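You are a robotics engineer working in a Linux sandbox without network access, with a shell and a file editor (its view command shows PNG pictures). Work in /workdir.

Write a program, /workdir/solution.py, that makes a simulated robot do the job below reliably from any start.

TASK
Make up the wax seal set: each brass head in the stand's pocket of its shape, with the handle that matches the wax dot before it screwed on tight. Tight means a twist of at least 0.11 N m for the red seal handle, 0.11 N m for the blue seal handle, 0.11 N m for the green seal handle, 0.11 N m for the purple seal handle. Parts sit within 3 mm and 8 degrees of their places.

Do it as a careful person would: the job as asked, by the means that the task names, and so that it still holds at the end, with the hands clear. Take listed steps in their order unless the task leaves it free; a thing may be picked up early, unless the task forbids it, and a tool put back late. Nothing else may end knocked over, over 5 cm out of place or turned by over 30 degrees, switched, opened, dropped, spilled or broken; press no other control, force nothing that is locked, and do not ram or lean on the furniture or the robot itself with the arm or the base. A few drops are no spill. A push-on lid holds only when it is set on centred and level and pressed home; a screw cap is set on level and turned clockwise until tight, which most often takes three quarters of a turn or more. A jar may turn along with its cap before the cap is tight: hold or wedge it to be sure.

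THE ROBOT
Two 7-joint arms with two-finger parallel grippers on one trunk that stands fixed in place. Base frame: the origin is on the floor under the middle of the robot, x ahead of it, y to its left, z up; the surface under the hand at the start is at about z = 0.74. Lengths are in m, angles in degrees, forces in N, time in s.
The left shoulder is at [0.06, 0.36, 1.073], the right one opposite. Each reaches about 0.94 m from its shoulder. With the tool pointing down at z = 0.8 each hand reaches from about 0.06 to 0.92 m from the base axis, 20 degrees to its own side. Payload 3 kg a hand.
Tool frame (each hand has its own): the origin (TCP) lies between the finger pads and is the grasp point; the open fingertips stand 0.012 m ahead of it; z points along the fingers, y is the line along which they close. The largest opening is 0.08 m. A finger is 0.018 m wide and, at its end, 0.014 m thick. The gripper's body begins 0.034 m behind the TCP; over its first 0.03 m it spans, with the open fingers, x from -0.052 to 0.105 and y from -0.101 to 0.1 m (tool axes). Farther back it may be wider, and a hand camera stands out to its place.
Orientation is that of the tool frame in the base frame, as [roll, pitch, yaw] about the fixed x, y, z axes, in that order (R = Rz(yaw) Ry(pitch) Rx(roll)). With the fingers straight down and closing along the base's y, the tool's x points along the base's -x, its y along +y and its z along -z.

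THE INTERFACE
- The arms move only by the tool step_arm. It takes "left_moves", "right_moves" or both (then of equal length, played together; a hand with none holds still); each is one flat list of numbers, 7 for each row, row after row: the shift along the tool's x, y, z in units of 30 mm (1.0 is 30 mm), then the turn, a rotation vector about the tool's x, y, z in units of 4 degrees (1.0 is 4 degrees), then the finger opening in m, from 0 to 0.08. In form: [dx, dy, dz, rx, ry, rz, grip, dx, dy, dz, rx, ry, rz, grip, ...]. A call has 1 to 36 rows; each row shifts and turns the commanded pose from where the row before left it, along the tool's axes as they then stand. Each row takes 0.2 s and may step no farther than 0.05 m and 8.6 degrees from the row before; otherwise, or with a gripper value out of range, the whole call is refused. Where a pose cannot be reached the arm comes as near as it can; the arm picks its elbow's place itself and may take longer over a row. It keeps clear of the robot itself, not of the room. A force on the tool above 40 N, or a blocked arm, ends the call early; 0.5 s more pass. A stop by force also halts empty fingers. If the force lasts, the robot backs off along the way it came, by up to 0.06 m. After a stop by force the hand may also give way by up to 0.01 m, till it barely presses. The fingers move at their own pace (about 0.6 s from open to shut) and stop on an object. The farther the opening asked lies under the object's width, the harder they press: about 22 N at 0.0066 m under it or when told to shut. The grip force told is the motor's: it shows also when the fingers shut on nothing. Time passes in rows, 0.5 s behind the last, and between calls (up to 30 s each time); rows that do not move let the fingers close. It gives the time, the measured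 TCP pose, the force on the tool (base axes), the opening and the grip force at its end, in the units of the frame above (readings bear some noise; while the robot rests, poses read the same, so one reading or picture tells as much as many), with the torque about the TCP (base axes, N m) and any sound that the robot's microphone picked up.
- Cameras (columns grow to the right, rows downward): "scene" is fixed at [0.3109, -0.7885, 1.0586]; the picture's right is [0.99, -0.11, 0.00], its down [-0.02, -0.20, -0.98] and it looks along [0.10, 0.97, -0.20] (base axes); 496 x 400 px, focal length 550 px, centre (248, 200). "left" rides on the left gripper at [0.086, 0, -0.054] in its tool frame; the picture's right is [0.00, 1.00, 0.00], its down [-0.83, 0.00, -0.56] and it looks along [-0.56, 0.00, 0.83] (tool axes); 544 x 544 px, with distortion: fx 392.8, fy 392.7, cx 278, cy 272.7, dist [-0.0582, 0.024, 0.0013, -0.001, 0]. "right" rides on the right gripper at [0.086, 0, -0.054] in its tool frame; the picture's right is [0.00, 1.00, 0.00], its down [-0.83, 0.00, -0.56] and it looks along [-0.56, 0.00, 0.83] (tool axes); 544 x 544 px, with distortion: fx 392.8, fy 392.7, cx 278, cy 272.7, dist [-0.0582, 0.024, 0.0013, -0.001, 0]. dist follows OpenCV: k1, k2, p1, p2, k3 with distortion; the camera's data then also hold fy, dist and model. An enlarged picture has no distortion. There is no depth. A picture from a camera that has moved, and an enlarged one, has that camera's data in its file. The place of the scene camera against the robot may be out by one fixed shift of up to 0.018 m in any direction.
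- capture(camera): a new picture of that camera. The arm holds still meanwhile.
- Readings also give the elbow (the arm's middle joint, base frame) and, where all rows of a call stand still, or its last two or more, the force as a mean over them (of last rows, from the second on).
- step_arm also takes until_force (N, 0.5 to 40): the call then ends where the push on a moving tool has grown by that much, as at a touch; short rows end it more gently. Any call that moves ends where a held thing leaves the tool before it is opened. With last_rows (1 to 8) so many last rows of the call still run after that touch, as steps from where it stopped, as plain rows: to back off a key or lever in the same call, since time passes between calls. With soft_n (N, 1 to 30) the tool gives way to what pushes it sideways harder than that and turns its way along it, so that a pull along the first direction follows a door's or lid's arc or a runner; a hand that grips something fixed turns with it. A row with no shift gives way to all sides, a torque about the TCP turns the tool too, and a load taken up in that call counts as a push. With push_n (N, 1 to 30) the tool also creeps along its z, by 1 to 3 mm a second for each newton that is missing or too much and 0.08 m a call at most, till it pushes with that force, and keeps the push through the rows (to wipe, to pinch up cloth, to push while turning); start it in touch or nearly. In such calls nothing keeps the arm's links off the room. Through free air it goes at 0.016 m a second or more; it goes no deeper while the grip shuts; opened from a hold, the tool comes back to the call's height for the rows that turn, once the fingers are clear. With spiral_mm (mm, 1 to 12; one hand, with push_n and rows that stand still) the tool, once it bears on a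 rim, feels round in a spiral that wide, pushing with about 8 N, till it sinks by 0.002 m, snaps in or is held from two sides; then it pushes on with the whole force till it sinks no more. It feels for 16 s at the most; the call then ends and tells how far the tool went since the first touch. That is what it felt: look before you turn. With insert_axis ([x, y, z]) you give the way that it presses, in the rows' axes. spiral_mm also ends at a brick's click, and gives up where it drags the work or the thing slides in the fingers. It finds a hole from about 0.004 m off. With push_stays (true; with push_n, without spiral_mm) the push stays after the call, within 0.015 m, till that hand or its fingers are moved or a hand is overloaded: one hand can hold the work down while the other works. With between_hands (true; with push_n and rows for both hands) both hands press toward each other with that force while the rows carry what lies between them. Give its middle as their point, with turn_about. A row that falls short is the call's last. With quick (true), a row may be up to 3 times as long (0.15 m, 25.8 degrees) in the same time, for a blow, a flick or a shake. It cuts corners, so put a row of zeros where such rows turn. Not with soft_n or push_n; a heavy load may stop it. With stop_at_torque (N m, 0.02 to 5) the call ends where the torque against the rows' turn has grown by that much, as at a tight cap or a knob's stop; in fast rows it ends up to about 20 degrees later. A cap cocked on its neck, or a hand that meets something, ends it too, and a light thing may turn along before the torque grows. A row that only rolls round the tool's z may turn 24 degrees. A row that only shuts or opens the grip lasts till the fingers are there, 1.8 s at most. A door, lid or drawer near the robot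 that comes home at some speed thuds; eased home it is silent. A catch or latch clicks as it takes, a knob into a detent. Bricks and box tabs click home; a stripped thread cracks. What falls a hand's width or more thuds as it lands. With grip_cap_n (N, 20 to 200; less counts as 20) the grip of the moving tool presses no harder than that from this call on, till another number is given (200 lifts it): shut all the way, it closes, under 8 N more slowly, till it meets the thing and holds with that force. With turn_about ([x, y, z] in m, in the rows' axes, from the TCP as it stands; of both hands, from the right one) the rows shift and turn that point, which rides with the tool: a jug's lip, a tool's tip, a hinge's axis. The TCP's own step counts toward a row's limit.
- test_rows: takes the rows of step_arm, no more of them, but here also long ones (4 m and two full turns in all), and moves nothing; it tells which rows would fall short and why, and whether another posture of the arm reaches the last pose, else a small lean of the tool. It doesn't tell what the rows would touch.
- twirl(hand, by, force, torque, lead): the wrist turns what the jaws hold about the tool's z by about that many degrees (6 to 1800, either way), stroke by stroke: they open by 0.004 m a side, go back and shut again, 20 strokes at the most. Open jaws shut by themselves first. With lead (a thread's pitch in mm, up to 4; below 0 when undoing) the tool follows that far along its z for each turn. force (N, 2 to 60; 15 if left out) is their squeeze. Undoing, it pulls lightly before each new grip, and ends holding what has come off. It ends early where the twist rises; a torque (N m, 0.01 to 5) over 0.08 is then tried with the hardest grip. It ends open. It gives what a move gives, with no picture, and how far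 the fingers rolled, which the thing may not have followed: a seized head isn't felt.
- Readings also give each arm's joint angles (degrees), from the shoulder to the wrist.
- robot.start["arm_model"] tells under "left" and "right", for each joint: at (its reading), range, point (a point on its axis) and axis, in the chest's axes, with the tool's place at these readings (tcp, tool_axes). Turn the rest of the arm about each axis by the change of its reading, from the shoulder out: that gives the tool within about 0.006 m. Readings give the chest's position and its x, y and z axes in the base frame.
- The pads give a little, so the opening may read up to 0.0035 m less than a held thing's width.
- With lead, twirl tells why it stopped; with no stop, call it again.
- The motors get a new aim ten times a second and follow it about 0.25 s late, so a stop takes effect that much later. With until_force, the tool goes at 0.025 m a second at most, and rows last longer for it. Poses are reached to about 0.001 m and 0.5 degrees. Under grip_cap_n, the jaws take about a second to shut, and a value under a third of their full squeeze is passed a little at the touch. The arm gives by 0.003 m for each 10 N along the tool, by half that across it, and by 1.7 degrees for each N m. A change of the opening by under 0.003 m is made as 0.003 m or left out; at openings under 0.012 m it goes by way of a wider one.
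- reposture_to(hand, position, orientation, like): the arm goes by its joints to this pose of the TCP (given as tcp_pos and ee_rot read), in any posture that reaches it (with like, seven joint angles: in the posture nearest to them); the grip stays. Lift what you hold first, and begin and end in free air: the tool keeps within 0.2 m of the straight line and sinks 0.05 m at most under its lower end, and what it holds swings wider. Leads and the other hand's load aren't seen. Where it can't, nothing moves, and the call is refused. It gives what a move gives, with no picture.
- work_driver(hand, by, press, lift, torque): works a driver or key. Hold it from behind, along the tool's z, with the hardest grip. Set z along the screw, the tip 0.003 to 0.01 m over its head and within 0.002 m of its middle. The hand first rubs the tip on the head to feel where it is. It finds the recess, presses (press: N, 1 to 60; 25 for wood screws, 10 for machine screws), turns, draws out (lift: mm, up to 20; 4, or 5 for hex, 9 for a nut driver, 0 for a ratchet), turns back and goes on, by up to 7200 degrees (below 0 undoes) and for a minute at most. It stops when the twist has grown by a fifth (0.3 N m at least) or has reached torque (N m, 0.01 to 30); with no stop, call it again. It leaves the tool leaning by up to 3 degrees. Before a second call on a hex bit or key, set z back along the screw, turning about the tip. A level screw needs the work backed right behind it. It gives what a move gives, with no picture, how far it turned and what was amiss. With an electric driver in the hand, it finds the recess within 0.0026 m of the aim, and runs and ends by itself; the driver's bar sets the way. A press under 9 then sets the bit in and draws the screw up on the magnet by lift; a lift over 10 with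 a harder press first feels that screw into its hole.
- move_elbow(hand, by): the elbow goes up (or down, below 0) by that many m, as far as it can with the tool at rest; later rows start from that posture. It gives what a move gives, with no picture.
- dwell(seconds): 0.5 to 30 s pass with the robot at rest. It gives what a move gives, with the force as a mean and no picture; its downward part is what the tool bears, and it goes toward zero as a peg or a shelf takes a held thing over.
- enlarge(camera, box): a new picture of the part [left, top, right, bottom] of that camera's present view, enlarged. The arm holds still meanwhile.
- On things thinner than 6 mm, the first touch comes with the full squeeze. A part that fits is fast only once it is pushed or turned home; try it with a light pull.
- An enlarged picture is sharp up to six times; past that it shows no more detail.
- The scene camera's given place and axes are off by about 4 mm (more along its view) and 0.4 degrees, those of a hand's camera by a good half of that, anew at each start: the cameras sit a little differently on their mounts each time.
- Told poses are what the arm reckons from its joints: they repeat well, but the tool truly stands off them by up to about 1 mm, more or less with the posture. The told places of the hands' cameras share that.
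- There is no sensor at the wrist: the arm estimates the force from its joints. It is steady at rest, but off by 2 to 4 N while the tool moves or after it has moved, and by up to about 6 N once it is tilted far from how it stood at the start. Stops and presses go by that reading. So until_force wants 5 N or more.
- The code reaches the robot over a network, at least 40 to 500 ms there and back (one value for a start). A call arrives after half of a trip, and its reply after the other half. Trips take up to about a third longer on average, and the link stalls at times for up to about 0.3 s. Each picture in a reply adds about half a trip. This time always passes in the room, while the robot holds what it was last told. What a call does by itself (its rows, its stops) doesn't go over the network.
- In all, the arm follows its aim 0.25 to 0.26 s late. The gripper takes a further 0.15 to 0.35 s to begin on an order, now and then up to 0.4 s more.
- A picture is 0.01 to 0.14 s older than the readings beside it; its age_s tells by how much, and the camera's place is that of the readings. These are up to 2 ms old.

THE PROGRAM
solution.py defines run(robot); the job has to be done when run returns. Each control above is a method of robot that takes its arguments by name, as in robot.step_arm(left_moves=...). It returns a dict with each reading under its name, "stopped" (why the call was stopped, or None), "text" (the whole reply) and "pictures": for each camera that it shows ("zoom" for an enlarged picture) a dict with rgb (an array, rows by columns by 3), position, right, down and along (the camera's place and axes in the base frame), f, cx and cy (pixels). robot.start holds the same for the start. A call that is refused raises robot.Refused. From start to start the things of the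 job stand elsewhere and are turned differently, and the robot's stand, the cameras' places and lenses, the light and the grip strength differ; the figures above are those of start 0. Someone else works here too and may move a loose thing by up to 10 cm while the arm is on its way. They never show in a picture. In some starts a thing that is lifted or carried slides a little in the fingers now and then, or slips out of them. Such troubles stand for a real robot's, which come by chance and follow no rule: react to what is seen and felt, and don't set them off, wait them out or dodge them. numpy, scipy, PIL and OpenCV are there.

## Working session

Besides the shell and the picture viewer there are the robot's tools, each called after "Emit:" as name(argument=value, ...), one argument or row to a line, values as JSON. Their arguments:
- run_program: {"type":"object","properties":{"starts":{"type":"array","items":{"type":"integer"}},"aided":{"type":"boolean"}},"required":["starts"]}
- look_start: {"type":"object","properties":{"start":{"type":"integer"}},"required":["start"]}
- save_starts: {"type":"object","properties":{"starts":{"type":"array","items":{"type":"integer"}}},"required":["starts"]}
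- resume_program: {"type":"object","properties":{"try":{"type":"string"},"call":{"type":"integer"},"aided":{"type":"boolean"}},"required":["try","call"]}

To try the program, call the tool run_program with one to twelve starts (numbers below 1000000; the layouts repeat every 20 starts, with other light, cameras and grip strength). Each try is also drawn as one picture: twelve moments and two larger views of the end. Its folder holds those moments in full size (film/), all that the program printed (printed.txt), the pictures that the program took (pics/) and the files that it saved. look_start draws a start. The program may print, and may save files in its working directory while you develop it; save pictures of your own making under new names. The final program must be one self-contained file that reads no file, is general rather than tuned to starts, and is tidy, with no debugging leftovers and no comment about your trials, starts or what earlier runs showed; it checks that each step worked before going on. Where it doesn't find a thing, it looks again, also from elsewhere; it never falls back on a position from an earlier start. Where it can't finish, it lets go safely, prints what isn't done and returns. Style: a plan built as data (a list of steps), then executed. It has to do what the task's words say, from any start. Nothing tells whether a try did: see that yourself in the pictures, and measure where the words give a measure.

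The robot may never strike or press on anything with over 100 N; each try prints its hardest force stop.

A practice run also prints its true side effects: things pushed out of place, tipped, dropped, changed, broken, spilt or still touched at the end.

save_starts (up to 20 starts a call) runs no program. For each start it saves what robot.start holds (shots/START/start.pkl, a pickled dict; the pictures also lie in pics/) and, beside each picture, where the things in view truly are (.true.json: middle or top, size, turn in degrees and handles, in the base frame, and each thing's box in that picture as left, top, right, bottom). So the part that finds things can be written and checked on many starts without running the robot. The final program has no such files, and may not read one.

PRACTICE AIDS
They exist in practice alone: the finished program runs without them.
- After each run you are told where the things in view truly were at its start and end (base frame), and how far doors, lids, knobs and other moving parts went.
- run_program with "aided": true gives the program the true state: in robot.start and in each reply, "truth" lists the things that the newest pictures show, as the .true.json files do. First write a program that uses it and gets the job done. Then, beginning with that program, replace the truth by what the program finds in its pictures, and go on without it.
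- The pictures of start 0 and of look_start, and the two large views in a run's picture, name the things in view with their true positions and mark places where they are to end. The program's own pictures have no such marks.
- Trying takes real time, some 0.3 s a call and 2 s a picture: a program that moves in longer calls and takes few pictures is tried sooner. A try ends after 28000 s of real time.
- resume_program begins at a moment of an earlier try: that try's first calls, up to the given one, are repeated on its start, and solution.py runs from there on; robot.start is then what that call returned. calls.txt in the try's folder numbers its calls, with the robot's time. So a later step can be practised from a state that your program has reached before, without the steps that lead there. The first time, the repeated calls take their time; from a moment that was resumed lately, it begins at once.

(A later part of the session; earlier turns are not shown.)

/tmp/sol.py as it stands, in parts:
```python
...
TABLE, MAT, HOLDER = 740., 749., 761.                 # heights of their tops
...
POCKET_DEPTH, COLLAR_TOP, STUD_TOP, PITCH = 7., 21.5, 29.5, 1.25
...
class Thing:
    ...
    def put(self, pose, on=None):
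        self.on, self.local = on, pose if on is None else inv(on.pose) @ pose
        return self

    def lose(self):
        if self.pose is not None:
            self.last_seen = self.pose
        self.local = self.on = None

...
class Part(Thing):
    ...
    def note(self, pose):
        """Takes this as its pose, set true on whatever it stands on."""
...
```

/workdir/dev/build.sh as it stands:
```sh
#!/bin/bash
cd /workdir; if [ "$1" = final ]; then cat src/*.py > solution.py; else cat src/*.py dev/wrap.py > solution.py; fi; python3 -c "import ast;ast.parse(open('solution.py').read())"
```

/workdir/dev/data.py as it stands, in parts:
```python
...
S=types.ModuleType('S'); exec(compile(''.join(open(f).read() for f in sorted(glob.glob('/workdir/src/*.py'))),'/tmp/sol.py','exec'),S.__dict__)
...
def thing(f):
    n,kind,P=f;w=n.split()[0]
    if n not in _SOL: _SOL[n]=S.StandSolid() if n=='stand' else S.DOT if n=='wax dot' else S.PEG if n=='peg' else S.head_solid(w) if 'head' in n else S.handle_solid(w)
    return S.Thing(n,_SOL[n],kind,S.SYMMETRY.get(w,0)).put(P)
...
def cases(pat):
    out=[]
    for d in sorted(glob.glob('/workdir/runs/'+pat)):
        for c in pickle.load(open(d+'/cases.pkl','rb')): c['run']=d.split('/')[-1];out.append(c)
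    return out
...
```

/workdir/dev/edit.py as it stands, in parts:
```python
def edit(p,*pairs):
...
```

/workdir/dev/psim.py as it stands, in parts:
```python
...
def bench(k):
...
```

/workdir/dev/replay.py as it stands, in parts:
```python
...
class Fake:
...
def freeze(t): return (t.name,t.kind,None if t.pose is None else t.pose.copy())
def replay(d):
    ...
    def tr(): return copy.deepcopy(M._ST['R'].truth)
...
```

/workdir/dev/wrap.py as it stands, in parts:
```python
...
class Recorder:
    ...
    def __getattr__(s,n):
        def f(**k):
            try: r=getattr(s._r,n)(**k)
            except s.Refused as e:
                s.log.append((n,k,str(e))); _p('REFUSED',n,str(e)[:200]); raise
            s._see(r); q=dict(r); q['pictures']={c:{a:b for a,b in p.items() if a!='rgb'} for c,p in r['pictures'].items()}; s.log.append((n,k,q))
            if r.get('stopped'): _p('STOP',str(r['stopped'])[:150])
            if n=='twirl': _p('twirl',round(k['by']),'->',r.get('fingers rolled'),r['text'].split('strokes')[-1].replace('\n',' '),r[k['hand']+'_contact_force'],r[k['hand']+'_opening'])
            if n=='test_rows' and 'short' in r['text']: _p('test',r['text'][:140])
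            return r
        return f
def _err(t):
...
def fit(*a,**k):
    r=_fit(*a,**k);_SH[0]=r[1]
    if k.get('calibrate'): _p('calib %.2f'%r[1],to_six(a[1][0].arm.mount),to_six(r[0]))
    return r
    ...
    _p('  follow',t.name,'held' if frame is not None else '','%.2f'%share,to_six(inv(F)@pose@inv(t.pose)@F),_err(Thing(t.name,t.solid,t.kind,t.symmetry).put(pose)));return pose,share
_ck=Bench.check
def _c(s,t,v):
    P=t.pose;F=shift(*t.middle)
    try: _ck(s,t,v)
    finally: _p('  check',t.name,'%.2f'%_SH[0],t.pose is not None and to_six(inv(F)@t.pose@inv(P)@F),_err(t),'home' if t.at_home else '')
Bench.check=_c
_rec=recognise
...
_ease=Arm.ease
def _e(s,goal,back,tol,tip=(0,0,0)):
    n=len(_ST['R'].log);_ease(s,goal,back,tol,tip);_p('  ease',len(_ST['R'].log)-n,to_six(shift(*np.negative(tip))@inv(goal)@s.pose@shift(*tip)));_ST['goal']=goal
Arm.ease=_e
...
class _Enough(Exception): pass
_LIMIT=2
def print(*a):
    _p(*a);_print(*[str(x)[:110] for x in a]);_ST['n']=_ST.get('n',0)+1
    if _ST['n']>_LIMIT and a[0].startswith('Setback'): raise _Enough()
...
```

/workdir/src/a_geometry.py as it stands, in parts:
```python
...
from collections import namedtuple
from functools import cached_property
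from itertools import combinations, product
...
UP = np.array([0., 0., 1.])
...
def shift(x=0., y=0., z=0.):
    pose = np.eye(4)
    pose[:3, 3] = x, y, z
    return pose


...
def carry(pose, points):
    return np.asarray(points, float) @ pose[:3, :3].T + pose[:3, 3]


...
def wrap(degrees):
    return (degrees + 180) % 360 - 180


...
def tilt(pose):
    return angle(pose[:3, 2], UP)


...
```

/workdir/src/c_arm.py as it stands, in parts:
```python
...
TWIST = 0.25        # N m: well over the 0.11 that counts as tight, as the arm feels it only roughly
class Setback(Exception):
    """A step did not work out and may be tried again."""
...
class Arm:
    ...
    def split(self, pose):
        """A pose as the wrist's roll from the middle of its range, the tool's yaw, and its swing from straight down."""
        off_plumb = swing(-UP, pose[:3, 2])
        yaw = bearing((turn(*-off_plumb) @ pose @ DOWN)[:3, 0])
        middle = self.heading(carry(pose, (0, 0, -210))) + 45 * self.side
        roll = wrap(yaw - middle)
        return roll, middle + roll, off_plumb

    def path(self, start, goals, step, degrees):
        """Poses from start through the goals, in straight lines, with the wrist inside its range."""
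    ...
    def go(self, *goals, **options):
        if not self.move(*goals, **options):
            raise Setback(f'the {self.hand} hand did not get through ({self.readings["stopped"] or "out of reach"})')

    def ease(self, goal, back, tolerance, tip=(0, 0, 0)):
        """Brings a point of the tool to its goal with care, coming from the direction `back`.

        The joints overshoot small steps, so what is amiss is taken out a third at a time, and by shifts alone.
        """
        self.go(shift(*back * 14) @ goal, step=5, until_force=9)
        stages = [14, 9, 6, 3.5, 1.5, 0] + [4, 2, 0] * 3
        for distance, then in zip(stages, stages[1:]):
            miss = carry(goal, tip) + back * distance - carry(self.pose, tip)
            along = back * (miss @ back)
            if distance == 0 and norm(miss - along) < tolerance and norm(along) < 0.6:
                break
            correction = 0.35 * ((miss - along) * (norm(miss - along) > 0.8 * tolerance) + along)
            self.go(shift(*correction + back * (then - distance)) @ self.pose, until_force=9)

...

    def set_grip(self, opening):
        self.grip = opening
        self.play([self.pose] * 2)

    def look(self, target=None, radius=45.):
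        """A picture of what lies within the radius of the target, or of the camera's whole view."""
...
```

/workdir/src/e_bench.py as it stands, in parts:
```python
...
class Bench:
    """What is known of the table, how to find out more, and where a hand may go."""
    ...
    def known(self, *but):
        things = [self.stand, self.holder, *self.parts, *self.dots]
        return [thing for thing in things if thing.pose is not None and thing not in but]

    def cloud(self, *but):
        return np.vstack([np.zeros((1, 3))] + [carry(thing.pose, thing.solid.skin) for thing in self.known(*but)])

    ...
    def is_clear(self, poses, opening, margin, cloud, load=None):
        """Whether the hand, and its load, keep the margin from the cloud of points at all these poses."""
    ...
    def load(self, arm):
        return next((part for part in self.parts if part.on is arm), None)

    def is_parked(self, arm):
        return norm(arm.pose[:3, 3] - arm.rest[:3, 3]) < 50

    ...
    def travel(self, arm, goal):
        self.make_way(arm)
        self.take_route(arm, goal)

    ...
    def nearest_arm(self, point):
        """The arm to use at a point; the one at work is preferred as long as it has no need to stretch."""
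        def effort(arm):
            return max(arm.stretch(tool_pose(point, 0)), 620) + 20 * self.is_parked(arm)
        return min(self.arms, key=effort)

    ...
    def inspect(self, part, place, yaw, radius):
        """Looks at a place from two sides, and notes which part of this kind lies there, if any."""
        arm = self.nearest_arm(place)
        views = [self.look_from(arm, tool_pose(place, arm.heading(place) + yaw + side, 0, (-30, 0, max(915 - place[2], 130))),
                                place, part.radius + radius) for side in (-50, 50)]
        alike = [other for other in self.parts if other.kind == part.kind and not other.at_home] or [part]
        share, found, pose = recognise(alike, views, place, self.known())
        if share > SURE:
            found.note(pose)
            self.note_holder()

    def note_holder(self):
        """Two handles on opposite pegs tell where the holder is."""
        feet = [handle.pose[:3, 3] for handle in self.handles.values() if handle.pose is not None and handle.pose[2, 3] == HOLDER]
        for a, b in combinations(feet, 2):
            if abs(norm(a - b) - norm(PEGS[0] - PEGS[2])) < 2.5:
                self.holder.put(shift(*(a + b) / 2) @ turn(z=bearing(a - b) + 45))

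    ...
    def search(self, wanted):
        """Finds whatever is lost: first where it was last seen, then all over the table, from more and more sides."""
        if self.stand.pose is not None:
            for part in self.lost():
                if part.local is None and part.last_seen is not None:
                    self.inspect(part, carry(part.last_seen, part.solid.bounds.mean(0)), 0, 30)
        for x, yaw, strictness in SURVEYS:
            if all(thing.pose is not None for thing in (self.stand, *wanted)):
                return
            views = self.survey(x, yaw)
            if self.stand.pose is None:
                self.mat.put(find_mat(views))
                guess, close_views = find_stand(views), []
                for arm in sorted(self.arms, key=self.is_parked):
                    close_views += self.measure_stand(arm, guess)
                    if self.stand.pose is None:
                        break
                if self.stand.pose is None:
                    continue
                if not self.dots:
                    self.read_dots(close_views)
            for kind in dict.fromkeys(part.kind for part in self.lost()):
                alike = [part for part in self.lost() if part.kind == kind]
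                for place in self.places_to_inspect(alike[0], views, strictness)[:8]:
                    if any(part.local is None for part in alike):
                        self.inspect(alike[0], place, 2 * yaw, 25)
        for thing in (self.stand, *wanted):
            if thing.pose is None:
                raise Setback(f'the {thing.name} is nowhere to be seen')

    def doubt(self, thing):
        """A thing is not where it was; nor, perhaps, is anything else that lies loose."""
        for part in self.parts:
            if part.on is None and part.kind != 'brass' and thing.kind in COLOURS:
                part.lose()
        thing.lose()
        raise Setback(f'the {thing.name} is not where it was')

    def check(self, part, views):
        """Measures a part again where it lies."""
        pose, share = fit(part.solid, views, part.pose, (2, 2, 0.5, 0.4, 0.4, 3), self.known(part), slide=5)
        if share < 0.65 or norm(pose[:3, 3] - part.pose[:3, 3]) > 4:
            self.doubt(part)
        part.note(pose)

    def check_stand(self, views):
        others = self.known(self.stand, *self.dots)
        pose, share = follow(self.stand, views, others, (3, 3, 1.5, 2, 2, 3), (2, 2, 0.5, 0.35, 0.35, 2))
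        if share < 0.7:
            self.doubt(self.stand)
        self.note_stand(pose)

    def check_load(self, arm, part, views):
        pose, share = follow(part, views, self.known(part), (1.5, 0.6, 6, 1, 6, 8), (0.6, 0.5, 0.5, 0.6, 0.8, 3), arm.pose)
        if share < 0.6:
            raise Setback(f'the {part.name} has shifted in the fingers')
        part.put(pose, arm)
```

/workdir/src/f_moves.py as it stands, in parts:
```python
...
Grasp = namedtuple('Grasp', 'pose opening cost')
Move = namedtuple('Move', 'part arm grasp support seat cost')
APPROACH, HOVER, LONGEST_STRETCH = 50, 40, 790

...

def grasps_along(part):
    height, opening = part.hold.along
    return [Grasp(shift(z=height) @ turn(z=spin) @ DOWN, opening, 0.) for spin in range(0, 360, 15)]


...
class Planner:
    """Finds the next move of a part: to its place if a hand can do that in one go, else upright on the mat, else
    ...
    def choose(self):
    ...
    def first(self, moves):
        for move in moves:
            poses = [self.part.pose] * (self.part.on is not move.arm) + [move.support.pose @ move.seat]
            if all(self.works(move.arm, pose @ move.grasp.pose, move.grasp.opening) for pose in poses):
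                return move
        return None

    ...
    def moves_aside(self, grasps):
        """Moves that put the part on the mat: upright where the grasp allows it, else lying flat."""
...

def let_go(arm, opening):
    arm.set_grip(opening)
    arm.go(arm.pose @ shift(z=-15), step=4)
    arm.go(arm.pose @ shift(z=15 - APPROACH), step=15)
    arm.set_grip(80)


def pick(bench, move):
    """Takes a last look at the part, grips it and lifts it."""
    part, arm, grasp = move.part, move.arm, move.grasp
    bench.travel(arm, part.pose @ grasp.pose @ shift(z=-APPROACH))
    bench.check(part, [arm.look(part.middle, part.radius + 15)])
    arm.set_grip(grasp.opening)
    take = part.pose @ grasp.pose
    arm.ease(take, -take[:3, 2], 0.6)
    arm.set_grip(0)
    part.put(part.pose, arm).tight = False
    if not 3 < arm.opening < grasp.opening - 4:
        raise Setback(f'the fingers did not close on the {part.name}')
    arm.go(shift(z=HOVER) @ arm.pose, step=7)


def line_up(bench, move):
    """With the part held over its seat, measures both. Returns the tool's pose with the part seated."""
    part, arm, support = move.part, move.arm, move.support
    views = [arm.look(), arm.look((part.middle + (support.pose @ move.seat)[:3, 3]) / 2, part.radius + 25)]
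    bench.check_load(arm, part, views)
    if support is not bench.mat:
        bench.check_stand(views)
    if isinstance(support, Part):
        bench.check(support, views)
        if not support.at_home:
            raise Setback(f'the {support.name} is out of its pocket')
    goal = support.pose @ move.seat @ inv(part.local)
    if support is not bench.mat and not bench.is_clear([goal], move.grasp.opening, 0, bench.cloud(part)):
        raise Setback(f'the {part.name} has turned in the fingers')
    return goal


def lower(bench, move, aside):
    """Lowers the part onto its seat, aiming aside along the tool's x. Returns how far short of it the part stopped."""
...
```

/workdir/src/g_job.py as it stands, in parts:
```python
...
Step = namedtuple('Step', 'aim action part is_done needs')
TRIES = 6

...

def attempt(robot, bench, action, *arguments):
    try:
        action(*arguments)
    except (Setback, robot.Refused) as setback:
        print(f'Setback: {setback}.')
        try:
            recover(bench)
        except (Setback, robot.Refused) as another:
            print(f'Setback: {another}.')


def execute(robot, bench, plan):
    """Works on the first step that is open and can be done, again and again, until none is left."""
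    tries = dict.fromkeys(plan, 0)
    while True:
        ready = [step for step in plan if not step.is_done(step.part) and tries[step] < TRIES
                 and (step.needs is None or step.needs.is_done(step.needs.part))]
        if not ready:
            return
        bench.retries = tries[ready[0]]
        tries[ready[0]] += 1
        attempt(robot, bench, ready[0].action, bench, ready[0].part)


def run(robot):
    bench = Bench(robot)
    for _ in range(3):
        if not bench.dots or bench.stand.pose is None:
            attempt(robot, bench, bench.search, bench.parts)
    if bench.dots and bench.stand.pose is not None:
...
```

View /workdir/v/a.png

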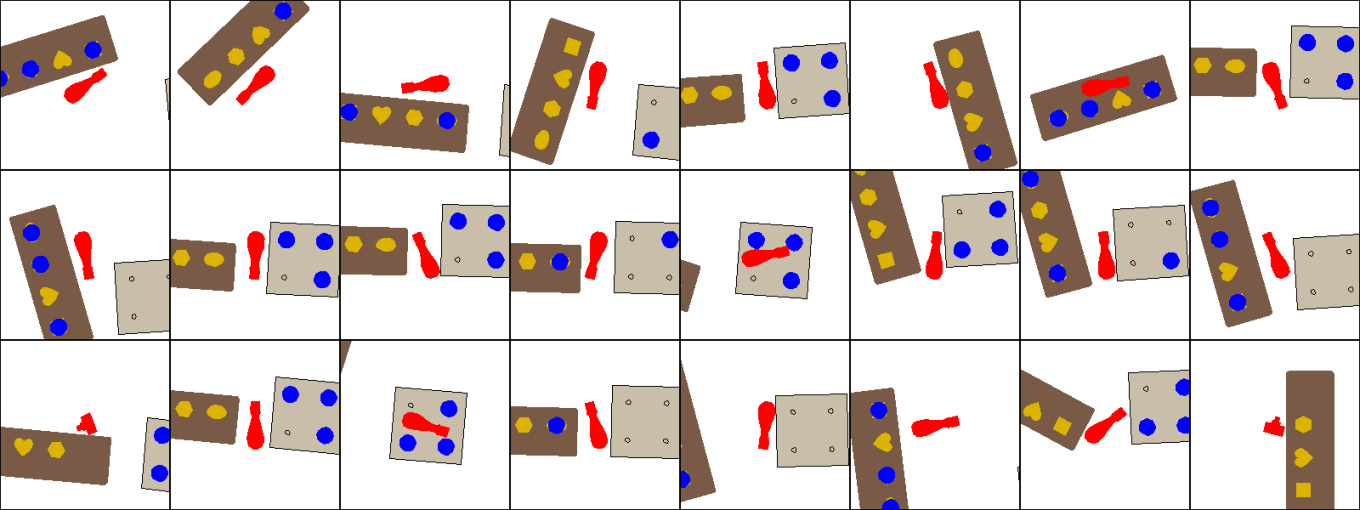

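```bash
cd /workdir
python3 - <<'E'
import sys;sys.path.insert(0,'dev')
from edit import edit
edit('src/f_moves.py',(("def let_go(arm, opening):",None),'''def let_go(arm, opening):
    arm.set_grip(min(opening, 80))
    arm.go(arm.pose @ shift(z=-15), step=4)
    arm.go(arm.pose @ shift(z=15 - APPROACH), step=15)
    arm.set_grip(80)


def reach_round(arm, part, grasp, tolerance):
    arm.set_grip(grasp.opening)
    take = part.pose @ grasp.pose
    if not arm.ease(take, -take[:3, 2], tolerance):
        raise Setback(f'the fingers met something on their way to the {part.name}')


def pick(bench, move):
    """Takes a last look at the part, grips it and lifts it."""
    part, arm, grasp = move.part, move.arm, move.grasp
    bench.travel(arm, part.pose @ grasp.pose @ shift(z=-APPROACH))
    bench.check(part, [arm.look(part.middle, part.radius + 15)])
    reach_round(arm, part, grasp, 0.6)
    arm.set_grip(0)
    part.put(part.pose, arm).tight = False
    if not 3 < arm.opening < grasp.opening - 4:
        raise Setback(f'the fingers did not close on the {part.name}')
    arm.go(shift(z=HOVER) @ arm.pose, step=7)


def set_down(bench, move, true_up=False):
    """Puts the part on the mat. With true_up, it is first measured in the fingers so that it lands square."""
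    part, arm, seat = move.part, move.arm, bench.mat.pose @ move.seat
    goal = seat @ move.grasp.pose
    bench.travel(arm, shift(z=HOVER) @ goal)
    if true_up:
        bench.check_load(arm, part, [arm.look(), arm.look(part.middle, part.radius + 25)])
        if bench.is_clear([seat @ inv(part.local)], move.grasp.opening, 0, bench.cloud(part)):
            goal = seat @ inv(part.local)
    if arm.feel(shift(z=10) @ goal, step=5):
        arm.feel(goal, step=2)
    part.lose()
    let_go(arm, move.grasp.opening + 8)


def line_up(bench, move):
    """With the part held over its place, measures both. Returns the tool's pose with the part seated."""
    part, arm, support = move.part, move.arm, move.support
    views = [arm.look(), arm.look((part.middle + (support.pose @ move.seat)[:3, 3]) / 2, part.radius + 25)]
    bench.check_load(arm, part, views)
    bench.check_stand(views)
    if support is not bench.stand:
        bench.check(support, views)
        if not support.at_home:
            raise Setback(f'the {support.name} is out of its pocket')
    goal = support.pose @ move.seat @ inv(part.local)
    if not bench.is_clear([goal], move.grasp.opening, 0, bench.cloud(part)):
        raise Setback(f'the {part.name} has turned in the fingers')
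    return goal


def lower(bench, move, aside):
    """Lowers the part into its place, aiming aside along the tool's x. Returns how far short of it the part stopped."""
    arm, goal, up = move.arm, line_up(bench, move) @ shift(x=aside), move.support.pose[:3, 2]
    clear = 2 + (POCKET_DEPTH if move.support is bench.stand else 1.5)
    if arm.ease(shift(*up * clear) @ goal, up, 0.3, move.part.local[:3, 3]):
        arm.feel(shift(*up * ((goal - arm.pose)[:3, 3] @ up - 0.2)) @ arm.pose, step=2, force=7)
    return (arm.pose - goal)[:3, 3] @ up


def set_in_place(bench, move):
    """Carries the part over its place and lowers it. A head that meets the rim of its pocket is lifted for a new
    try; a handle is not, as its thread takes hold at the first touch."""
    part, arm, support = move.part, move.arm, move.support
    bench.travel(arm, support.pose @ shift(z=HOVER) @ move.seat @ inv(part.local))
    for aside in 0, 0, 0.8, -0.8:
        short = lower(bench, move, aside)
        if support is not bench.stand or short < POCKET_DEPTH / 2:
            break
        arm.go(*[shift(z=HOVER - short) @ arm.pose] * 3, step=8)
    else:
        raise Setback(f'the {part.name} would not go into its pocket')
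    part.note(shift(*-short * support.pose[:3, 2]) @ part.pose)
    let_go(arm, move.grasp.opening)
    if support is bench.stand:
        views = [arm.look(), arm.look(part.middle, part.radius + 15)]
        bench.check_stand(views)
        bench.check(part, views)
    else:
        thread_left(bench, arm, part)


def bring_home(bench, part):
    """Makes one move that brings the part to its place, or nearer to getting there."""
    bench.search([part, part.home])
    if part.at_home:
        return
    move = Planner(bench, part).choose()
    if move is None:
        part.lose()
        raise Setback(f'no hand can get at the {part.name}')
    pick(bench, move)
    if move.support is bench.mat:
        set_down(bench, move, true_up=not part.symmetry and tilt(move.seat) < 10)
    else:
        set_in_place(bench, move)


def thread_left(bench, arm, handle):
    """Looks at a handle on its head from where the hand is. Returns the gap between the two."""
    views = [arm.look(), arm.look(handle.middle - 10 * UP, handle.radius + 25)]
    bench.check_stand(views)
    bench.measure(handle.home, views)
    pose, share = fit(handle.solid, views, handle.pose, (0.3, 0.3, 4, 0.5, 0.5, 0.1), bench.known(handle), slide=7)
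    if share < 0.65:
        bench.doubt(handle)
    handle.note(pose)
    if not (handle.at_home and handle.home.at_home):
        raise Setback(f'the {handle.name} or its head has come out of place')
    return handle.local[2, 3] - COLLAR_TOP


def tighten(bench, handle):
    """Turns a handle until the twist is reached, and is reached again at once. The pocket holds the head still."""
    bench.search([handle, handle.home])
    handle.note(handle.pose)
    arm = bench.nearest_arm(handle.middle)
    grasp = min(grasps_along(handle, higher=8), key=lambda grasp: (
        (arm.split(handle.pose @ grasp.pose)[0] / 100) ** 2 + ((handle.pose @ grasp.pose)[:3, 0] @ bench.stand.pose[:3, 0]) ** 2))
    bench.travel(arm, handle.pose @ grasp.pose @ shift(z=-APPROACH))
    gap = max(thread_left(bench, arm, handle), 0)
    reach_round(arm, handle, grasp, 0.4)
    start, turns, firm = handle.pose, 0, False
    while turns < MOST_TURNS and not firm:
        if turns and not arm.feel(handle.pose @ grasp.pose):
            raise Setback(f'the fingers caught on the {handle.name}')
        rolled, reached = arm.twirl(2)
        turns, firm = turns + max(rolled, 0.25), reached and rolled < 0.1
        handle.put(start @ shift(z=-min(PITCH * turns, gap)), handle.home)
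    let_go(arm, arm.grip)
    bench.travel(arm, handle.pose @ grasp.pose @ shift(z=-APPROACH))
    gap = thread_left(bench, arm, handle)
    handle.tight = firm and gap < 2 * PITCH
    if not handle.tight:
        raise Setback(f'the {handle.name} is not tight yet, {gap:.1f} mm of thread are left')


def recover(bench):
    """Puts down whatever a hand still holds, and takes the hands out of the way of the things."""
    for arm in bench.arms:
        part = bench.load(arm)
        if part is not None and arm.opening > 3:
            with suppress(Setback):
                arm.go(shift(z=20) @ arm.pose, step=5)
                planner = Planner(bench, part)
                move = planner.first(planner.moves_aside([Grasp(inv(part.local), arm.opening + 8, 0.)]))
                if move is not None:
                    set_down(bench, move)
            if part.on is arm and arm.opening > 3:
                with suppress(Setback):
                    arm.feel(shift(z=TABLE - carry(part.pose, part.solid.points)[:, 2].min()) @ arm.pose, step=5)
        if part is not None:
            part.lose()
        if not bench.is_parked(arm):
            arm.set_grip(min(max(arm.grip, arm.opening + 12 * (arm.grip == 0)), 80))
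            arm.move(arm.pose @ shift(z=-APPROACH * (arm.pose[2, 3] < 900)), step=8)
'''),
("""def grasps_along(part):
    height, opening = part.hold.along
    return [Grasp(shift(z=height) @""","""def grasps_along(part, higher=0):
    height, opening = part.hold.along
    return [Grasp(shift(z=height + higher) @"""),
("APPROACH, HOVER, LONGEST_STRETCH = 50, 40, 790","APPROACH, HOVER, LONGEST_STRETCH, MOST_TURNS = 50, 40, 790, 9"))
edit('src/c_arm.py',(("    def ease(self","    def set_grip"),'''    def feel(self, goal, step=40., force=9):
        """Goes slowly, ready to stop at a touch. Returns whether it got to the goal untouched."""
        if self.move(goal, step=step, until_force=force):
            return True
        if 'force' not in (self.readings['stopped'] or ''):
            raise self.hindrance()
        return False

    def ease(self, goal, back, tolerance, tip=(0, 0, 0)):
        """Feels its way to the goal from the direction `back`, minding the tip. Returns whether it got there untouched.

        The joints overshoot small steps, so what is amiss is taken out a third at a time, and by shifts alone.
        """
        free = self.feel(shift(*back * 14) @ goal, step=5)
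        stages = [14, 9, 6, 3.5, 1.5, 0] + [4, 2, 0] * 3
        for distance, then in zip(stages, stages[1:]):
            miss = carry(goal, tip) + back * distance - carry(self.pose, tip)
            along = back * (miss @ back)
            if not free or distance == 0 and norm(miss - along) < tolerance and norm(along) < 0.6:
                break
            correction = 0.35 * ((miss - along) * (norm(miss - along) > 0.8 * tolerance) + along)
            free = self.feel(shift(*correction + back * (then - distance)) @ self.pose)
        return free

    def twirl(self, turns):
        """Screws in what lies between the fingers. Returns the turns made and whether the twist was reached."""
        reply = self.robot.twirl(hand=self.hand, by=360. * turns, force=15, torque=TWIST, lead=PITCH)
        self.readings.update(reply)
        self.grip = self.opening
        return abs(reply['fingers rolled']) / 360, 'rose to the torque' in reply['text']

'''),
("""            raise Setback(f'the {self.hand} hand did not get through ({self.readings["stopped"] or "out of reach"})')
""","""            raise self.hindrance()

    def hindrance(self):
        reason = (self.readings['stopped'] or 'out of reach').split(';')[0].split(': ')[-1]
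        return Setback(f'the {self.hand} hand stopped ({reason})')
"""))
edit('src/e_bench.py',(("    def check(self, part, views):","    def check_stand"),'''    def measure(self, part, views):
        """Measures a part again where it lies. Returns whether it is there."""
        pose, share = fit(part.solid, views, part.pose, (2, 2, 0.5, 0.4, 0.4, 3), self.known(part), slide=5)
        there = share > 0.62 and norm(pose[:3, 3] - part.pose[:3, 3]) < 4
        if there:
            part.note(pose)
        return there

    def check(self, part, views):
        if not self.measure(part, views):
            self.doubt(part)

'''),
("""            found.note(pose)
            self.note_holder()
""","""            found.note(pose)
            self.note_holder()
            if norm(found.middle - place) > 20 and radius > 20:
                self.inspect(found, found.middle, yaw, 20)
"""),
("part.solid.bounds.mean(0)), 0, 30)","part.solid.bounds.mean(0)), 0, 45)"),
("""            if self.stand.pose is None:
                self.mat.put""","""            if self.stand.pose is None or not self.dots:
                self.mat.put"""))
edit('src/a_geometry.py',("from functools","from contextlib import suppress\nfrom functools"))
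edit('src/g_job.py',("TRIES = 6","TRIES = 12"),(("def attempt","def run"),'''def attempt(robot, bench, action, *arguments):
    """Returns whether the action went well. If not, the hands are freed and drawn back."""
    mishaps = Setback, robot.Refused, ValueError, cv2.error
    try:
        action(*arguments)
        return True
    except mishaps as mishap:
        print(f'Setback: {mishap}.')
        with suppress(*mishaps):
            recover(bench)
        return False


def execute(robot, bench, plan):
    """Works on the first open step, again and again, until none is left. A step that has gone wrong twice lets the
    others of its stage go first."""
    tries, setbacks = dict.fromkeys(plan, 0), dict.fromkeys(plan, 0)
    while True:
        ready = [step for step in plan if not step.is_done(step.part) and tries[step] < TRIES
                 and (step.needs is None or step.needs.is_done(step.needs.part))]
        if not ready:
            return
        step = min(ready, key=lambda step: (step.needs is not None, setbacks[step] // 2))
        bench.retries = setbacks[step] + tries[step] // 4
        tries[step] += 1
        setbacks[step] += not attempt(robot, bench, step.action, bench, step.part)


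'''))
edit('dev/wrap.py',("""_ck=Bench.check
def _c(s,t,v):
    P=t.pose;F=shift(*t.middle)
    try: _ck(s,t,v)""","""_ck=Bench.measure
def _c(s,t,v):
    P=t.pose;F=shift(*t.middle)
    try: return _ck(s,t,v)"""),("Bench.check=_c","Bench.measure=_c"),
("n=len(_ST['R'].log);_ease(s,goal,back,tol,tip);","n=len(_ST['R'].log);r=_ease(s,goal,back,tol,tip);"),(";_ST['goal']=goal",";_ST['goal']=goal;return r"),("_LIMIT=2","_LIMIT=9"))
edit('dev/replay.py',("""        return r
    M.follow""","""        if sys._getframe(1).f_code.co_name in('check','measure','thread_left'):
            L=sys._getframe(1).f_locals;cases.append(dict(fn=sys._getframe(1).f_code.co_name.replace('measure','check'),call=rb.i,thing=freeze(L.get('part') or L.get('handle')),views=v,others=[freeze(o) for o in a[1]],args=a[:1],kw=k,out=r,truth=tr()))
        return r
    M.follow"""))
edit('dev/data.py',("S.PEG if n=='peg'","S.DOT if n=='peg' else S.PEG_HOLDER if n=='holder'"))
E
dev/build.sh; grep -n "left the tool" -A3 runs/017_start33/calls.txt | head -8 | cut -c1-200; python3 - <<'E'
import pickle,glob
for d in glob.glob('/workdir/runs/01[78]*'):
    L=pickle.load(open(d+'/log.pkl','rb'))
    for i,(n,k,r) in enumerate(L):
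        if not isinstance(r,str) and 'left the tool' in str(r.get('stopped')):
            h=[a for a in k if a.endswith('moves')][0][:-6];print(d[-7:],i,r[h+'_opening'],r[h+'_grip_force'],[l for l in r['text'].split('\n') if 'sound' in l or 'hear' in l])
E
cd dev; (OMP_NUM_THREADS=1 python3 replay.py ../runs/017* ../runs/018* > /tmp/replay.txt 2>&1 &)
```

```text
start33 154 0.0 33.3 []
start33 269 0.0 33.7 []
start33 324 0.0 33.8 []
start12 165 0.0 21.4 []
start31 76 0.0 20.9 []
start37 146 0.0 20.0 []
```

Emit:
run_program(
  starts=[33,31,37,0,1,25,35,22],
  aided=true,
)

```text
start 33: the program ran to its end; ended at 1440 s after 519 calls; force stops 0; side effects: none; picture: runs/019_start33/film.png
truly, at the start (base frame, m): wax seal stand middle [0.613, 0.06, 0.762], turned 15.0 degrees; square seal head middle [0.573, 0.353, 0.764], turned 153.0 degrees; heart seal head middle [0.607, 0.406, 0.764], turned 47.0 degrees; hexagon seal head middle [0.534, 0.41, 0.764], turned -120.0 degrees; oval seal head middle [0.709, 0.394, 0.764], turned 15.0 degrees; red seal handle middle [0.644, -0.138, 0.8], turned -179.0 degrees; blue seal handle middle [0.581, -0.204, 0.8], turned -179.0 degrees; green seal handle middle [0.645, -0.202, 0.8], turned -179.0 degrees; purple seal handle middle [0.58, -0.14, 0.8], turned -179.0 degrees; handle peg holder middle [0.612, -0.171, 0.76], turned -89.0 degrees; rubber stamp middle [0.803, -0.112, 0.753], turned -82.0 degrees; beige project mat middle [0.607, 0.064, 0.744], turned -89.0 degrees; envelope middle [0.826, -0.261, 0.741], turned -87.0 degrees; rubber stamp middle [0.862, -0.04, 0.753], turned -89.0 degrees; card scrap middle [0.783, 0.328, 0.741], turned -169.0 degrees
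truly, at the end (base frame, m): wax seal stand middle [0.613, 0.06, 0.762], turned 15.0 degrees; square seal head middle [0.531, 0.05, 0.783], turned 105.0 degrees; heart seal head middle [0.584, 0.063, 0.783], turned 15.0 degrees; hexagon seal head middle [0.637, 0.078, 0.783], turned -168.0 degrees; oval seal head middle [0.69, 0.092, 0.783], turned 14.0 degrees; red seal handle middle [0.531, 0.05, 0.829], turned 178.0 degrees; blue seal handle middle [0.584, 0.064, 0.829], turned 180.0 degrees; green seal handle middle [0.637, 0.078, 0.829], turned 176.0 degrees; purple seal handle middle [0.69, 0.092, 0.829], turned 180.0 degrees
truly, parts that move: dies drawer slides from 0 (shut) to 304 (open) mm: 0 at the start, 0 to 0 on the way, 0 at the end
Setback: the left hand stopped (the held thing left the tool).
Setback: the left hand stopped (the held thing left the tool).
Setback: the square head is not where it was.
Setback: the left hand stopped (the held thing left the tool).
Setback: the left hand stopped (the held thing left the tool).
The seal set is made up.
t 1439.8 calls 520

start 31: the program ran to its end; ended at 2321 s after 730 calls; force stops 0; side effects: none; picture: runs/019_start31/film.png
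truly, at the start (base frame, m): wax seal stand middle [0.684, 0.237, 0.762], turned -170.0 degrees; square seal head middle [0.781, 0.37, 0.758], turned -36.0 degrees; heart seal head middle [0.529, 0.043, 0.764], turned 157.0 degrees; hexagon seal head middle [0.765, 0.112, 0.759], turned -1.0 degrees; oval seal head middle [0.527, -0.017, 0.764], turned -106.0 degrees; red seal handle middle [0.655, -0.126, 0.8], turned 177.0 degrees; blue seal handle middle [0.588, -0.187, 0.8], turned 177.0 degrees; green seal handle middle [0.652, -0.19, 0.8], turned 177.0 degrees; purple seal handle middle [0.591, -0.123, 0.8], turned 177.0 degrees; handle peg holder middle [0.622, -0.157, 0.76], turned -93.0 degrees; beige project mat middle [0.633, 0.078, 0.744], turned -93.0 degrees; card scrap middle [0.838, 0.332, 0.741], turned -173.0 degrees; card blank middle [0.868, 0.13, 0.741], turned -89.0 degrees; card blank middle [0.876, 0.49, 0.741], turned -94.0 degrees; ink cube middle [0.949, 0.346, 0.755], turned -103.0 degrees; rubber stamp middle [0.826, -0.108, 0.753], turned -87.0 degrees
truly, at the end (base frame, m): wax seal stand middle [0.684, 0.236, 0.762], turned -170.0 degrees; square seal head middle [0.767, 0.24, 0.783], turned -80.0 degrees; heart seal head middle [0.712, 0.231, 0.783], turned -170.0 degrees; hexagon seal head middle [0.659, 0.221, 0.783], turned -52.0 degrees; oval seal head middle [0.604, 0.211, 0.783], turned -171.0 degrees; red seal handle middle [0.767, 0.24, 0.829], turned -173.0 degrees; blue seal handle middle [0.712, 0.23, 0.829], turned 174.0 degrees; green seal handle middle [0.659, 0.221, 0.829], turned -175.0 degrees; purple seal handle middle [0.604, 0.211, 0.829], turned -174.0 degrees
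truly, parts that move: stamp platform lid turns from 0 (shut) to 168 (open) degrees: -0.8 at the start, -0.8 to -0.8 on the way, -0.8 at the end
Setback: the red handle or its head has come out of place.
Setback: no hand can get at the square head.
Setback: no hand can get at the square head.
Setback: the square head is nowhere to be seen.
Setback: the right hand stopped (the held thing left the tool).
Setback: the green handle is not tight yet, -2.9 mm of thread are left.
The seal set is made up.
t 2320.4 calls 731

start 37: the program ran to its end; ended at 1358 s after 527 calls; force stops 0; side effects: none; picture: runs/019_start37/film.png
truly, at the start (base frame, m): wax seal stand middle [0.541, 0.006, 0.762], turned 74.0 degrees; square seal head middle [0.491, 0.332, 0.764], turned -10.0 degrees; heart seal head middle [0.71, 0.117, 0.761], turned -125.0 degrees; hexagon seal head middle [0.601, 0.344, 0.764], turned 170.0 degrees; oval seal head middle [0.61, 0.227, 0.764], turned -21.0 degrees; red seal handle middle [0.591, -0.211, 0.8], turned 176.0 degrees; blue seal handle middle [0.523, -0.27, 0.8], turned 176.0 degrees; green seal handle middle [0.587, -0.275, 0.8], turned 176.0 degrees; purple seal handle middle [0.527, -0.206, 0.8], turned 176.0 degrees; handle peg holder middle [0.557, -0.24, 0.76], turned -94.0 degrees; beige project mat middle [0.574, -0.006, 0.744], turned -94.0 degrees; rubber stamp middle [0.753, -0.199, 0.753], turned -88.0 degrees; card scrap middle [0.773, 0.241, 0.741], turned -174.0 degrees; envelope middle [0.762, -0.35, 0.741], turned -92.0 degrees; card blank middle [0.815, 0.398, 0.741], turned -95.0 degrees; rubber stamp middle [0.817, -0.133, 0.753], turned -94.0 degrees
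truly, at the end (base frame, m): wax seal stand middle [0.542, 0.006, 0.762], turned 73.0 degrees; square seal head middle [0.508, -0.07, 0.783], turned -15.0 degrees; heart seal head middle [0.524, -0.017, 0.783], turned 72.0 degrees; hexagon seal head middle [0.539, 0.036, 0.783], turned -167.0 degrees; oval seal head middle [0.555, 0.089, 0.783], turned 73.0 degrees; red seal handle middle [0.508, -0.07, 0.829], turned 156.0 degrees; blue seal handle middle [0.523, -0.017, 0.829], turned -113.0 degrees; green seal handle middle [0.539, 0.036, 0.829], turned -123.0 degrees; purple seal handle middle [0.555, 0.089, 0.829], turned -127.0 degrees; card base middle [0.747, -0.7, 0.741], turned -91.0 degrees
Setback: the left hand stopped (the held thing left the tool).
Setback: the left hand stopped (the held thing left the tool).
Setback: the green handle is not where it was.
Setback: the stand is not where it was.
The seal set is made up.
t 1358.3 calls 528

start 0: the program ran to its end; ended at 1387 s after 532 calls; force stops 0; side effects: none; picture: runs/019_start0/film.png
truly, at the start (base frame, m): wax seal stand middle [0.478, -0.016, 0.762], turned -102.0 degrees; square seal head middle [0.683, 0.167, 0.751], turned 61.0 degrees; heart seal head middle [0.451, 0.262, 0.764], turned -81.0 degrees; hexagon seal head middle [0.67, 0.046, 0.753], turned 81.0 degrees; oval seal head middle [0.615, 0.242, 0.764], turned 159.0 degrees; red seal handle middle [0.529, -0.243, 0.8], turned 174.0 degrees; blue seal handle middle [0.459, -0.301, 0.8], turned 174.0 degrees; green seal handle middle [0.523, -0.307, 0.8], turned 174.0 degrees; purple seal handle middle [0.466, -0.237, 0.8], turned 174.0 degrees; handle peg holder middle [0.494, -0.272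, 0.76], turned -96.0 degrees; card scrap middle [0.724, 0.242, 0.741], turned -176.0 degrees; card blank middle [0.769, 0.398, 0.741], turned -97.0 degrees; beige project mat middle [0.518, -0.038, 0.744], turned -96.0 degrees; rubber stamp middle [0.691, -0.197, 0.753], turned -89.0 degrees; ink cube middle [0.835, 0.251, 0.755], turned -106.0 degrees; rubber stamp middle [0.758, -0.133, 0.753], turned -95.0 degrees
truly, at the end (base frame, m): wax seal stand middle [0.478, -0.016, 0.762], turned -102.0 degrees; square seal head middle [0.506, 0.063, 0.783], turned 76.0 degrees; heart seal head middle [0.493, 0.009, 0.783], turned -102.0 degrees; hexagon seal head middle [0.483, -0.045, 0.783], turned 76.0 degrees; oval seal head middle [0.471, -0.099, 0.783], turned 76.0 degrees; red seal handle middle [0.506, 0.063, 0.829], turned -123.0 degrees; blue seal handle middle [0.494, 0.009, 0.829], turned 162.0 degrees; green seal handle middle [0.483, -0.045, 0.829], turned 144.0 degrees; purple seal handle middle [0.471, -0.099, 0.829], turned 161.0 degrees; card base middle [0.673, -0.698, 0.741], turned -93.0 degrees; powdered card middle [0.689, -0.529, 0.741], turned -98.0 degrees
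truly, parts that move: stamp platform lid turns from 0 (shut) to 168 (open) degrees: -0.8 at the start, -0.8 to -0.8 on the way, -0.8 at the end
The seal set is made up.
t 1386.7 calls 533

start 1: the program ran to its end; ended at 3153 s after 794 calls; force stops 0; side effects: none; picture: runs/019_start1/film.png
truly, at the start (base frame, m): wax seal stand middle [0.606, -0.034, 0.762], turned 6.0 degrees; square seal head middle [0.463, 0.199, 0.764], turned 38.0 degrees; heart seal head middle [0.41, 0.086, 0.764], turned 144.0 degrees; hexagon seal head middle [0.622, 0.069, 0.764], turned 150.0 degrees; oval seal head middle [0.65, 0.161, 0.76], turned 3.0 degrees; red seal handle middle [0.515, -0.229, 0.8], turned 174.0 degrees; blue seal handle middle [0.445, -0.286, 0.8], turned 174.0 degrees; green seal handle middle [0.509, -0.292, 0.8], turned 174.0 degrees; purple seal handle middle [0.451, -0.222, 0.8], turned 174.0 degrees; handle peg holder middle [0.48, -0.257, 0.76], turned -96.0 degrees; card scrap middle [0.709, 0.218, 0.741], turned -176.0 degrees; rubber stamp middle [0.676, -0.221, 0.753], turned -89.0 degrees; beige project mat middle [0.503, -0.023, 0.744], turned -96.0 degrees; card blank middle [0.73, 0.015, 0.741], turned -92.0 degrees; ink cube middle [0.821, 0.227, 0.755], turned -106.0 degrees; envelope middle [0.682, -0.373, 0.741], turned -94.0 degrees
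truly, at the end (base frame, m): wax seal stand middle [0.607, -0.035, 0.762], turned 0.0 degrees; square seal head middle [0.525, -0.024, 0.783], turned 1.0 degrees; heart seal head middle [0.58, -0.025, 0.783], turned 1.0 degrees; hexagon seal head middle [0.635, -0.024, 0.783], turned 118.0 degrees; oval seal head middle [0.69, -0.024, 0.783], turned 0.0 degrees; red seal handle middle [0.525, -0.024, 0.829], turned 176.0 degrees; blue seal handle middle [0.58, -0.024, 0.829], turned -162.0 degrees; green seal handle middle [0.635, -0.024, 0.829], turned -170.0 degrees; purple seal handle middle [0.69, -0.024, 0.829], turned 176.0 degrees; card blank middle [0.73, 0.015, 0.741], turned -92.0 degrees; rubber stamp middle [0.743, -0.157, 0.753], turned -96.0 degrees; rubber stamp middle [0.676, -0.221, 0.753], turned -89.0 degrees; beige project mat middle [0.503, -0.023, 0.744], turned -96.0 degrees; gift tag middle [0.883, -0.091, 0.741], turned -91.0 degrees; gift tag middle [0.892, -0.001, 0.741], turned -100.0 degrees; open ink pad middle [0.857, -0.219, 0.747], turned -96.0 degrees
truly, parts that move: stamp platform lid turns from 0 (shut) to 168 (open) degrees: -0.8 at the start, -0.8 to -0.8 on the way, -0.8 at the end
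Setback: the red handle is not tight yet, -0.9 mm of thread are left.
Setback: the red handle is not tight yet, -1.0 mm of thread are left.
Setback: the purple handle is not tight yet, -1.0 mm of thread are left.
Setback: the stand is not where it was.
Setback: the right hand stopped (the held thing left the tool).
Setback: the purple handle is not where it was.
Setback: no hand can get at the oval head.
Setback: no hand can get at the oval head.
Setback: no hand can get at the oval head.
Setback: no hand can get at the oval head.
t 3152.9 calls 795

start 25: the program ran to its end; ended at 1535 s after 579 calls; force stops 0; side effects: none; picture: runs/019_start25/film.png
truly, at the start (base frame, m): wax seal stand middle [0.427, -0.048, 0.762], turned -93.0 degrees; square seal head middle [0.445, 0.234, 0.764], turned -162.0 degrees; heart seal head middle [0.513, -0.046, 0.764], turned -94.0 degrees; hexagon seal head middle [0.585, 0.056, 0.759], turned -29.0 degrees; oval seal head middle [0.347, -0.056, 0.764], turned 44.0 degrees; red seal handle middle [0.467, -0.253, 0.8], turned 177.0 degrees; blue seal handle middle [0.4, -0.313, 0.8], turned 177.0 degrees; green seal handle middle [0.464, -0.317, 0.8], turned 177.0 degrees; purple seal handle middle [0.403, -0.249, 0.8], turned 177.0 degrees; handle peg holder middle [0.433, -0.283, 0.76], turned -93.0 degrees; beige project mat middle [0.447, -0.049, 0.744], turned -93.0 degrees; card blank middle [0.672, -0.001, 0.741], turned -90.0 degrees; card scrap middle [0.644, 0.2, 0.741], turned -173.0 degrees; rubber stamp middle [0.628, -0.239, 0.753], turned -87.0 degrees; envelope middle [0.64, -0.39, 0.741], turned -91.0 degrees; rubber stamp middle [0.692, -0.173, 0.753], turned -93.0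 degrees
truly, at the end (base frame, m): wax seal stand middle [0.427, -0.047, 0.762], turned -93.0 degrees; square seal head middle [0.442, 0.034, 0.783], turned -92.0 degrees; heart seal head middle [0.438, -0.021, 0.783], turned -92.0 degrees; hexagon seal head middle [0.436, -0.075, 0.783], turned -95.0 degrees; oval seal head middle [0.433, -0.131, 0.783], turned 83.0 degrees; red seal handle middle [0.442, 0.034, 0.829], turned 172.0 degrees; blue seal handle middle [0.439, -0.021, 0.829], turned -92.0 degrees; green seal handle middle [0.436, -0.075, 0.829], turned 169.0 degrees; purple seal handle middle [0.433, -0.131, 0.829], turned 136.0 degrees; card base middle [0.63, -0.74, 0.741], turned -90.0 degrees; powdered card middle [0.639, -0.571, 0.741], turned -95.0 degrees; envelope middle [0.64, -0.39, 0.741], turned -91.0 degrees; handle peg holder middle [0.433, -0.283, 0.76], turned -93.0 degrees; paste pot middle [0.76, -0.738, 0.751], turned -93.0 degrees
Setback: the left hand stopped (the held thing left the tool).
Setback: the right hand stopped (the held thing left the tool).
Setback: the left hand stopped (the held thing left the tool).
Setback: the left hand stopped (the held thing left the tool).
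Setback: the blue handle has shifted in the fingers.
The seal set is made up.
t 1535.2 calls 580

start 35: the program ran to its end; ended at 1032 s after 470 calls; force stops 0; side effects: none; picture: runs/019_start35/film.png
truly, at the start (base frame, m): wax seal stand middle [0.629, 0.154, 0.762], turned -173.0 degrees; square seal head middle [0.569, 0.4, 0.764], turned -126.0 degrees; heart seal head middle [0.653, 0.339, 0.758], turned 45.0 degrees; hexagon seal head middle [0.639, 0.063, 0.764], turned 38.0 degrees; oval seal head middle [0.454, 0.274, 0.764], turned -171.0 degrees; red seal handle middle [0.592, -0.111, 0.8], turned -174.0 degrees; blue seal handle middle [0.534, -0.181, 0.8], turned -174.0 degrees; green seal handle middle [0.598, -0.175, 0.8], turned -174.0 degrees; purple seal handle middle [0.528, -0.117, 0.8], turned -174.0 degrees; handle peg holder middle [0.563, -0.146, 0.76], turned -84.0 degrees; rubber stamp middle [0.752, -0.123, 0.753], turned -79.0 degrees; envelope middle [0.784, -0.271, 0.741], turned -84.0 degrees; rubber stamp middle [0.807, -0.049, 0.753], turned -86.0 degrees; card scrap middle [0.709, 0.315, 0.741], turned -166.0 degrees; beige project mat middle [0.54, 0.088, 0.744], turned -84.0 degrees; card blank middle [0.727, 0.477, 0.741], turned -87.0 degrees
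truly, at the end (base frame, m): wax seal stand middle [0.629, 0.154, 0.762], turned -174.0 degrees; square seal head middle [0.712, 0.152, 0.783], turned -172.0 degrees; heart seal head middle [0.658, 0.147, 0.783], turned -174.0 degrees; hexagon seal head middle [0.623, 0.008, 0.764], turned -7.0 degrees; oval seal head middle [0.548, 0.133, 0.783], turned -174.0 degrees; red seal handle middle [0.712, 0.152, 0.829], turned -176.0 degrees; blue seal handle middle [0.534, -0.181, 0.8], turned -174.0 degrees; green seal handle middle [0.623, 0.008, 0.817], turned 171.0 degrees; purple seal handle middle [0.548, 0.133, 0.829], turned -171.0 degrees; handle peg holder middle [0.563, -0.146, 0.76], turned -84.0 degrees; beige project mat middle [0.54, 0.088, 0.744], turned -84.0 degrees; rubber stamp middle [0.752, -0.123, 0.753], turned -79.0 degrees; rubber stamp middle [0.807, -0.049, 0.753], turned -86.0 degrees; card blank middle [0.755, 0.169, 0.741], turned -81.0 degrees; envelope middle [0.784, -0.271, 0.741], turned -84.0 degrees; gift tag middle [0.934, 0.041, 0.741], turned -81.0 degrees
truly, parts that move: stamp platform lid turns from 0 (shut) to 168 (open) degrees: -0.8 at the start, -0.8 to -0.8 on the way, -0.8 at the end
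Setback: the green handle or its head has come out of place.
Setback: the hexagon head is not where it was.
Setback: no hand can get at the hexagon head.
Setback: no hand can get at the hexagon head.
Setback: no hand can get at the hexagon head.
Setback: no hand can get at the hexagon head.
Setback: no hand can get at the hexagon head.
Setback: no hand can get at the hexagon head.
Setback: no hand can get at the hexagon head.
Setback: no hand can get at the hexagon head.
t 1032.2 calls 471

start 22: the program ran to its end; ended at 1179 s after 433 calls; force stops 0; side effects: none; picture: runs/019_start22/film.png
truly, at the start (base frame, m): wax seal stand middle [0.716, 0.053, 0.762], turned 107.0 degrees; square seal head middle [0.617, 0.243, 0.764], turned -82.0 degrees; heart seal head middle [0.511, -0.045, 0.764], turned 56.0 degrees; hexagon seal head middle [0.465, 0.298, 0.764], turned -20.0 degrees; oval seal head middle [0.55, 0.361, 0.764], turned 57.0 degrees; red seal handle middle [0.654, -0.181, 0.8], turned -175.0 degrees; blue seal handle middle [0.596, -0.251, 0.8], turned -175.0 degrees; green seal handle middle [0.66, -0.245, 0.8], turned -175.0 degrees; purple seal handle middle [0.591, -0.187, 0.8], turned -175.0 degrees; handle peg holder middle [0.625, -0.216, 0.76], turned -85.0 degrees; card scrap middle [0.754, 0.307, 0.741], turned -165.0 degrees; rubber stamp middle [0.803, -0.131, 0.753], turned -79.0 degrees; beige project mat middle [0.604, 0.018, 0.744], turned -85.0 degrees; card blank middle [0.811, 0.111, 0.741], turned -81.0 degrees; envelope middle [0.836, -0.278, 0.741], turned -83.0 degrees; ink cube middle [0.862, 0.337, 0.755], turned -95.0 degrees
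truly, at the end (base frame, m): wax seal stand middle [0.716, 0.053, 0.762], turned 107.0 degrees; square seal head middle [0.729, -0.029, 0.783], turned -73.0 degrees; heart seal head middle [0.714, 0.024, 0.783], turned 109.0 degrees; hexagon seal head middle [0.697, 0.077, 0.783], turned -14.0 degrees; oval seal head middle [0.681, 0.129, 0.783], turned 107.0 degrees; red seal handle middle [0.729, -0.029, 0.829], turned 173.0 degrees; blue seal handle middle [0.713, 0.024, 0.829], turned -171.0 degrees; green seal handle middle [0.697, 0.077, 0.829], turned 175.0 degrees; purple seal handle middle [0.681, 0.129, 0.829], turned -115.0 degrees
The seal set is made up.
t 1179.2 calls 434
```

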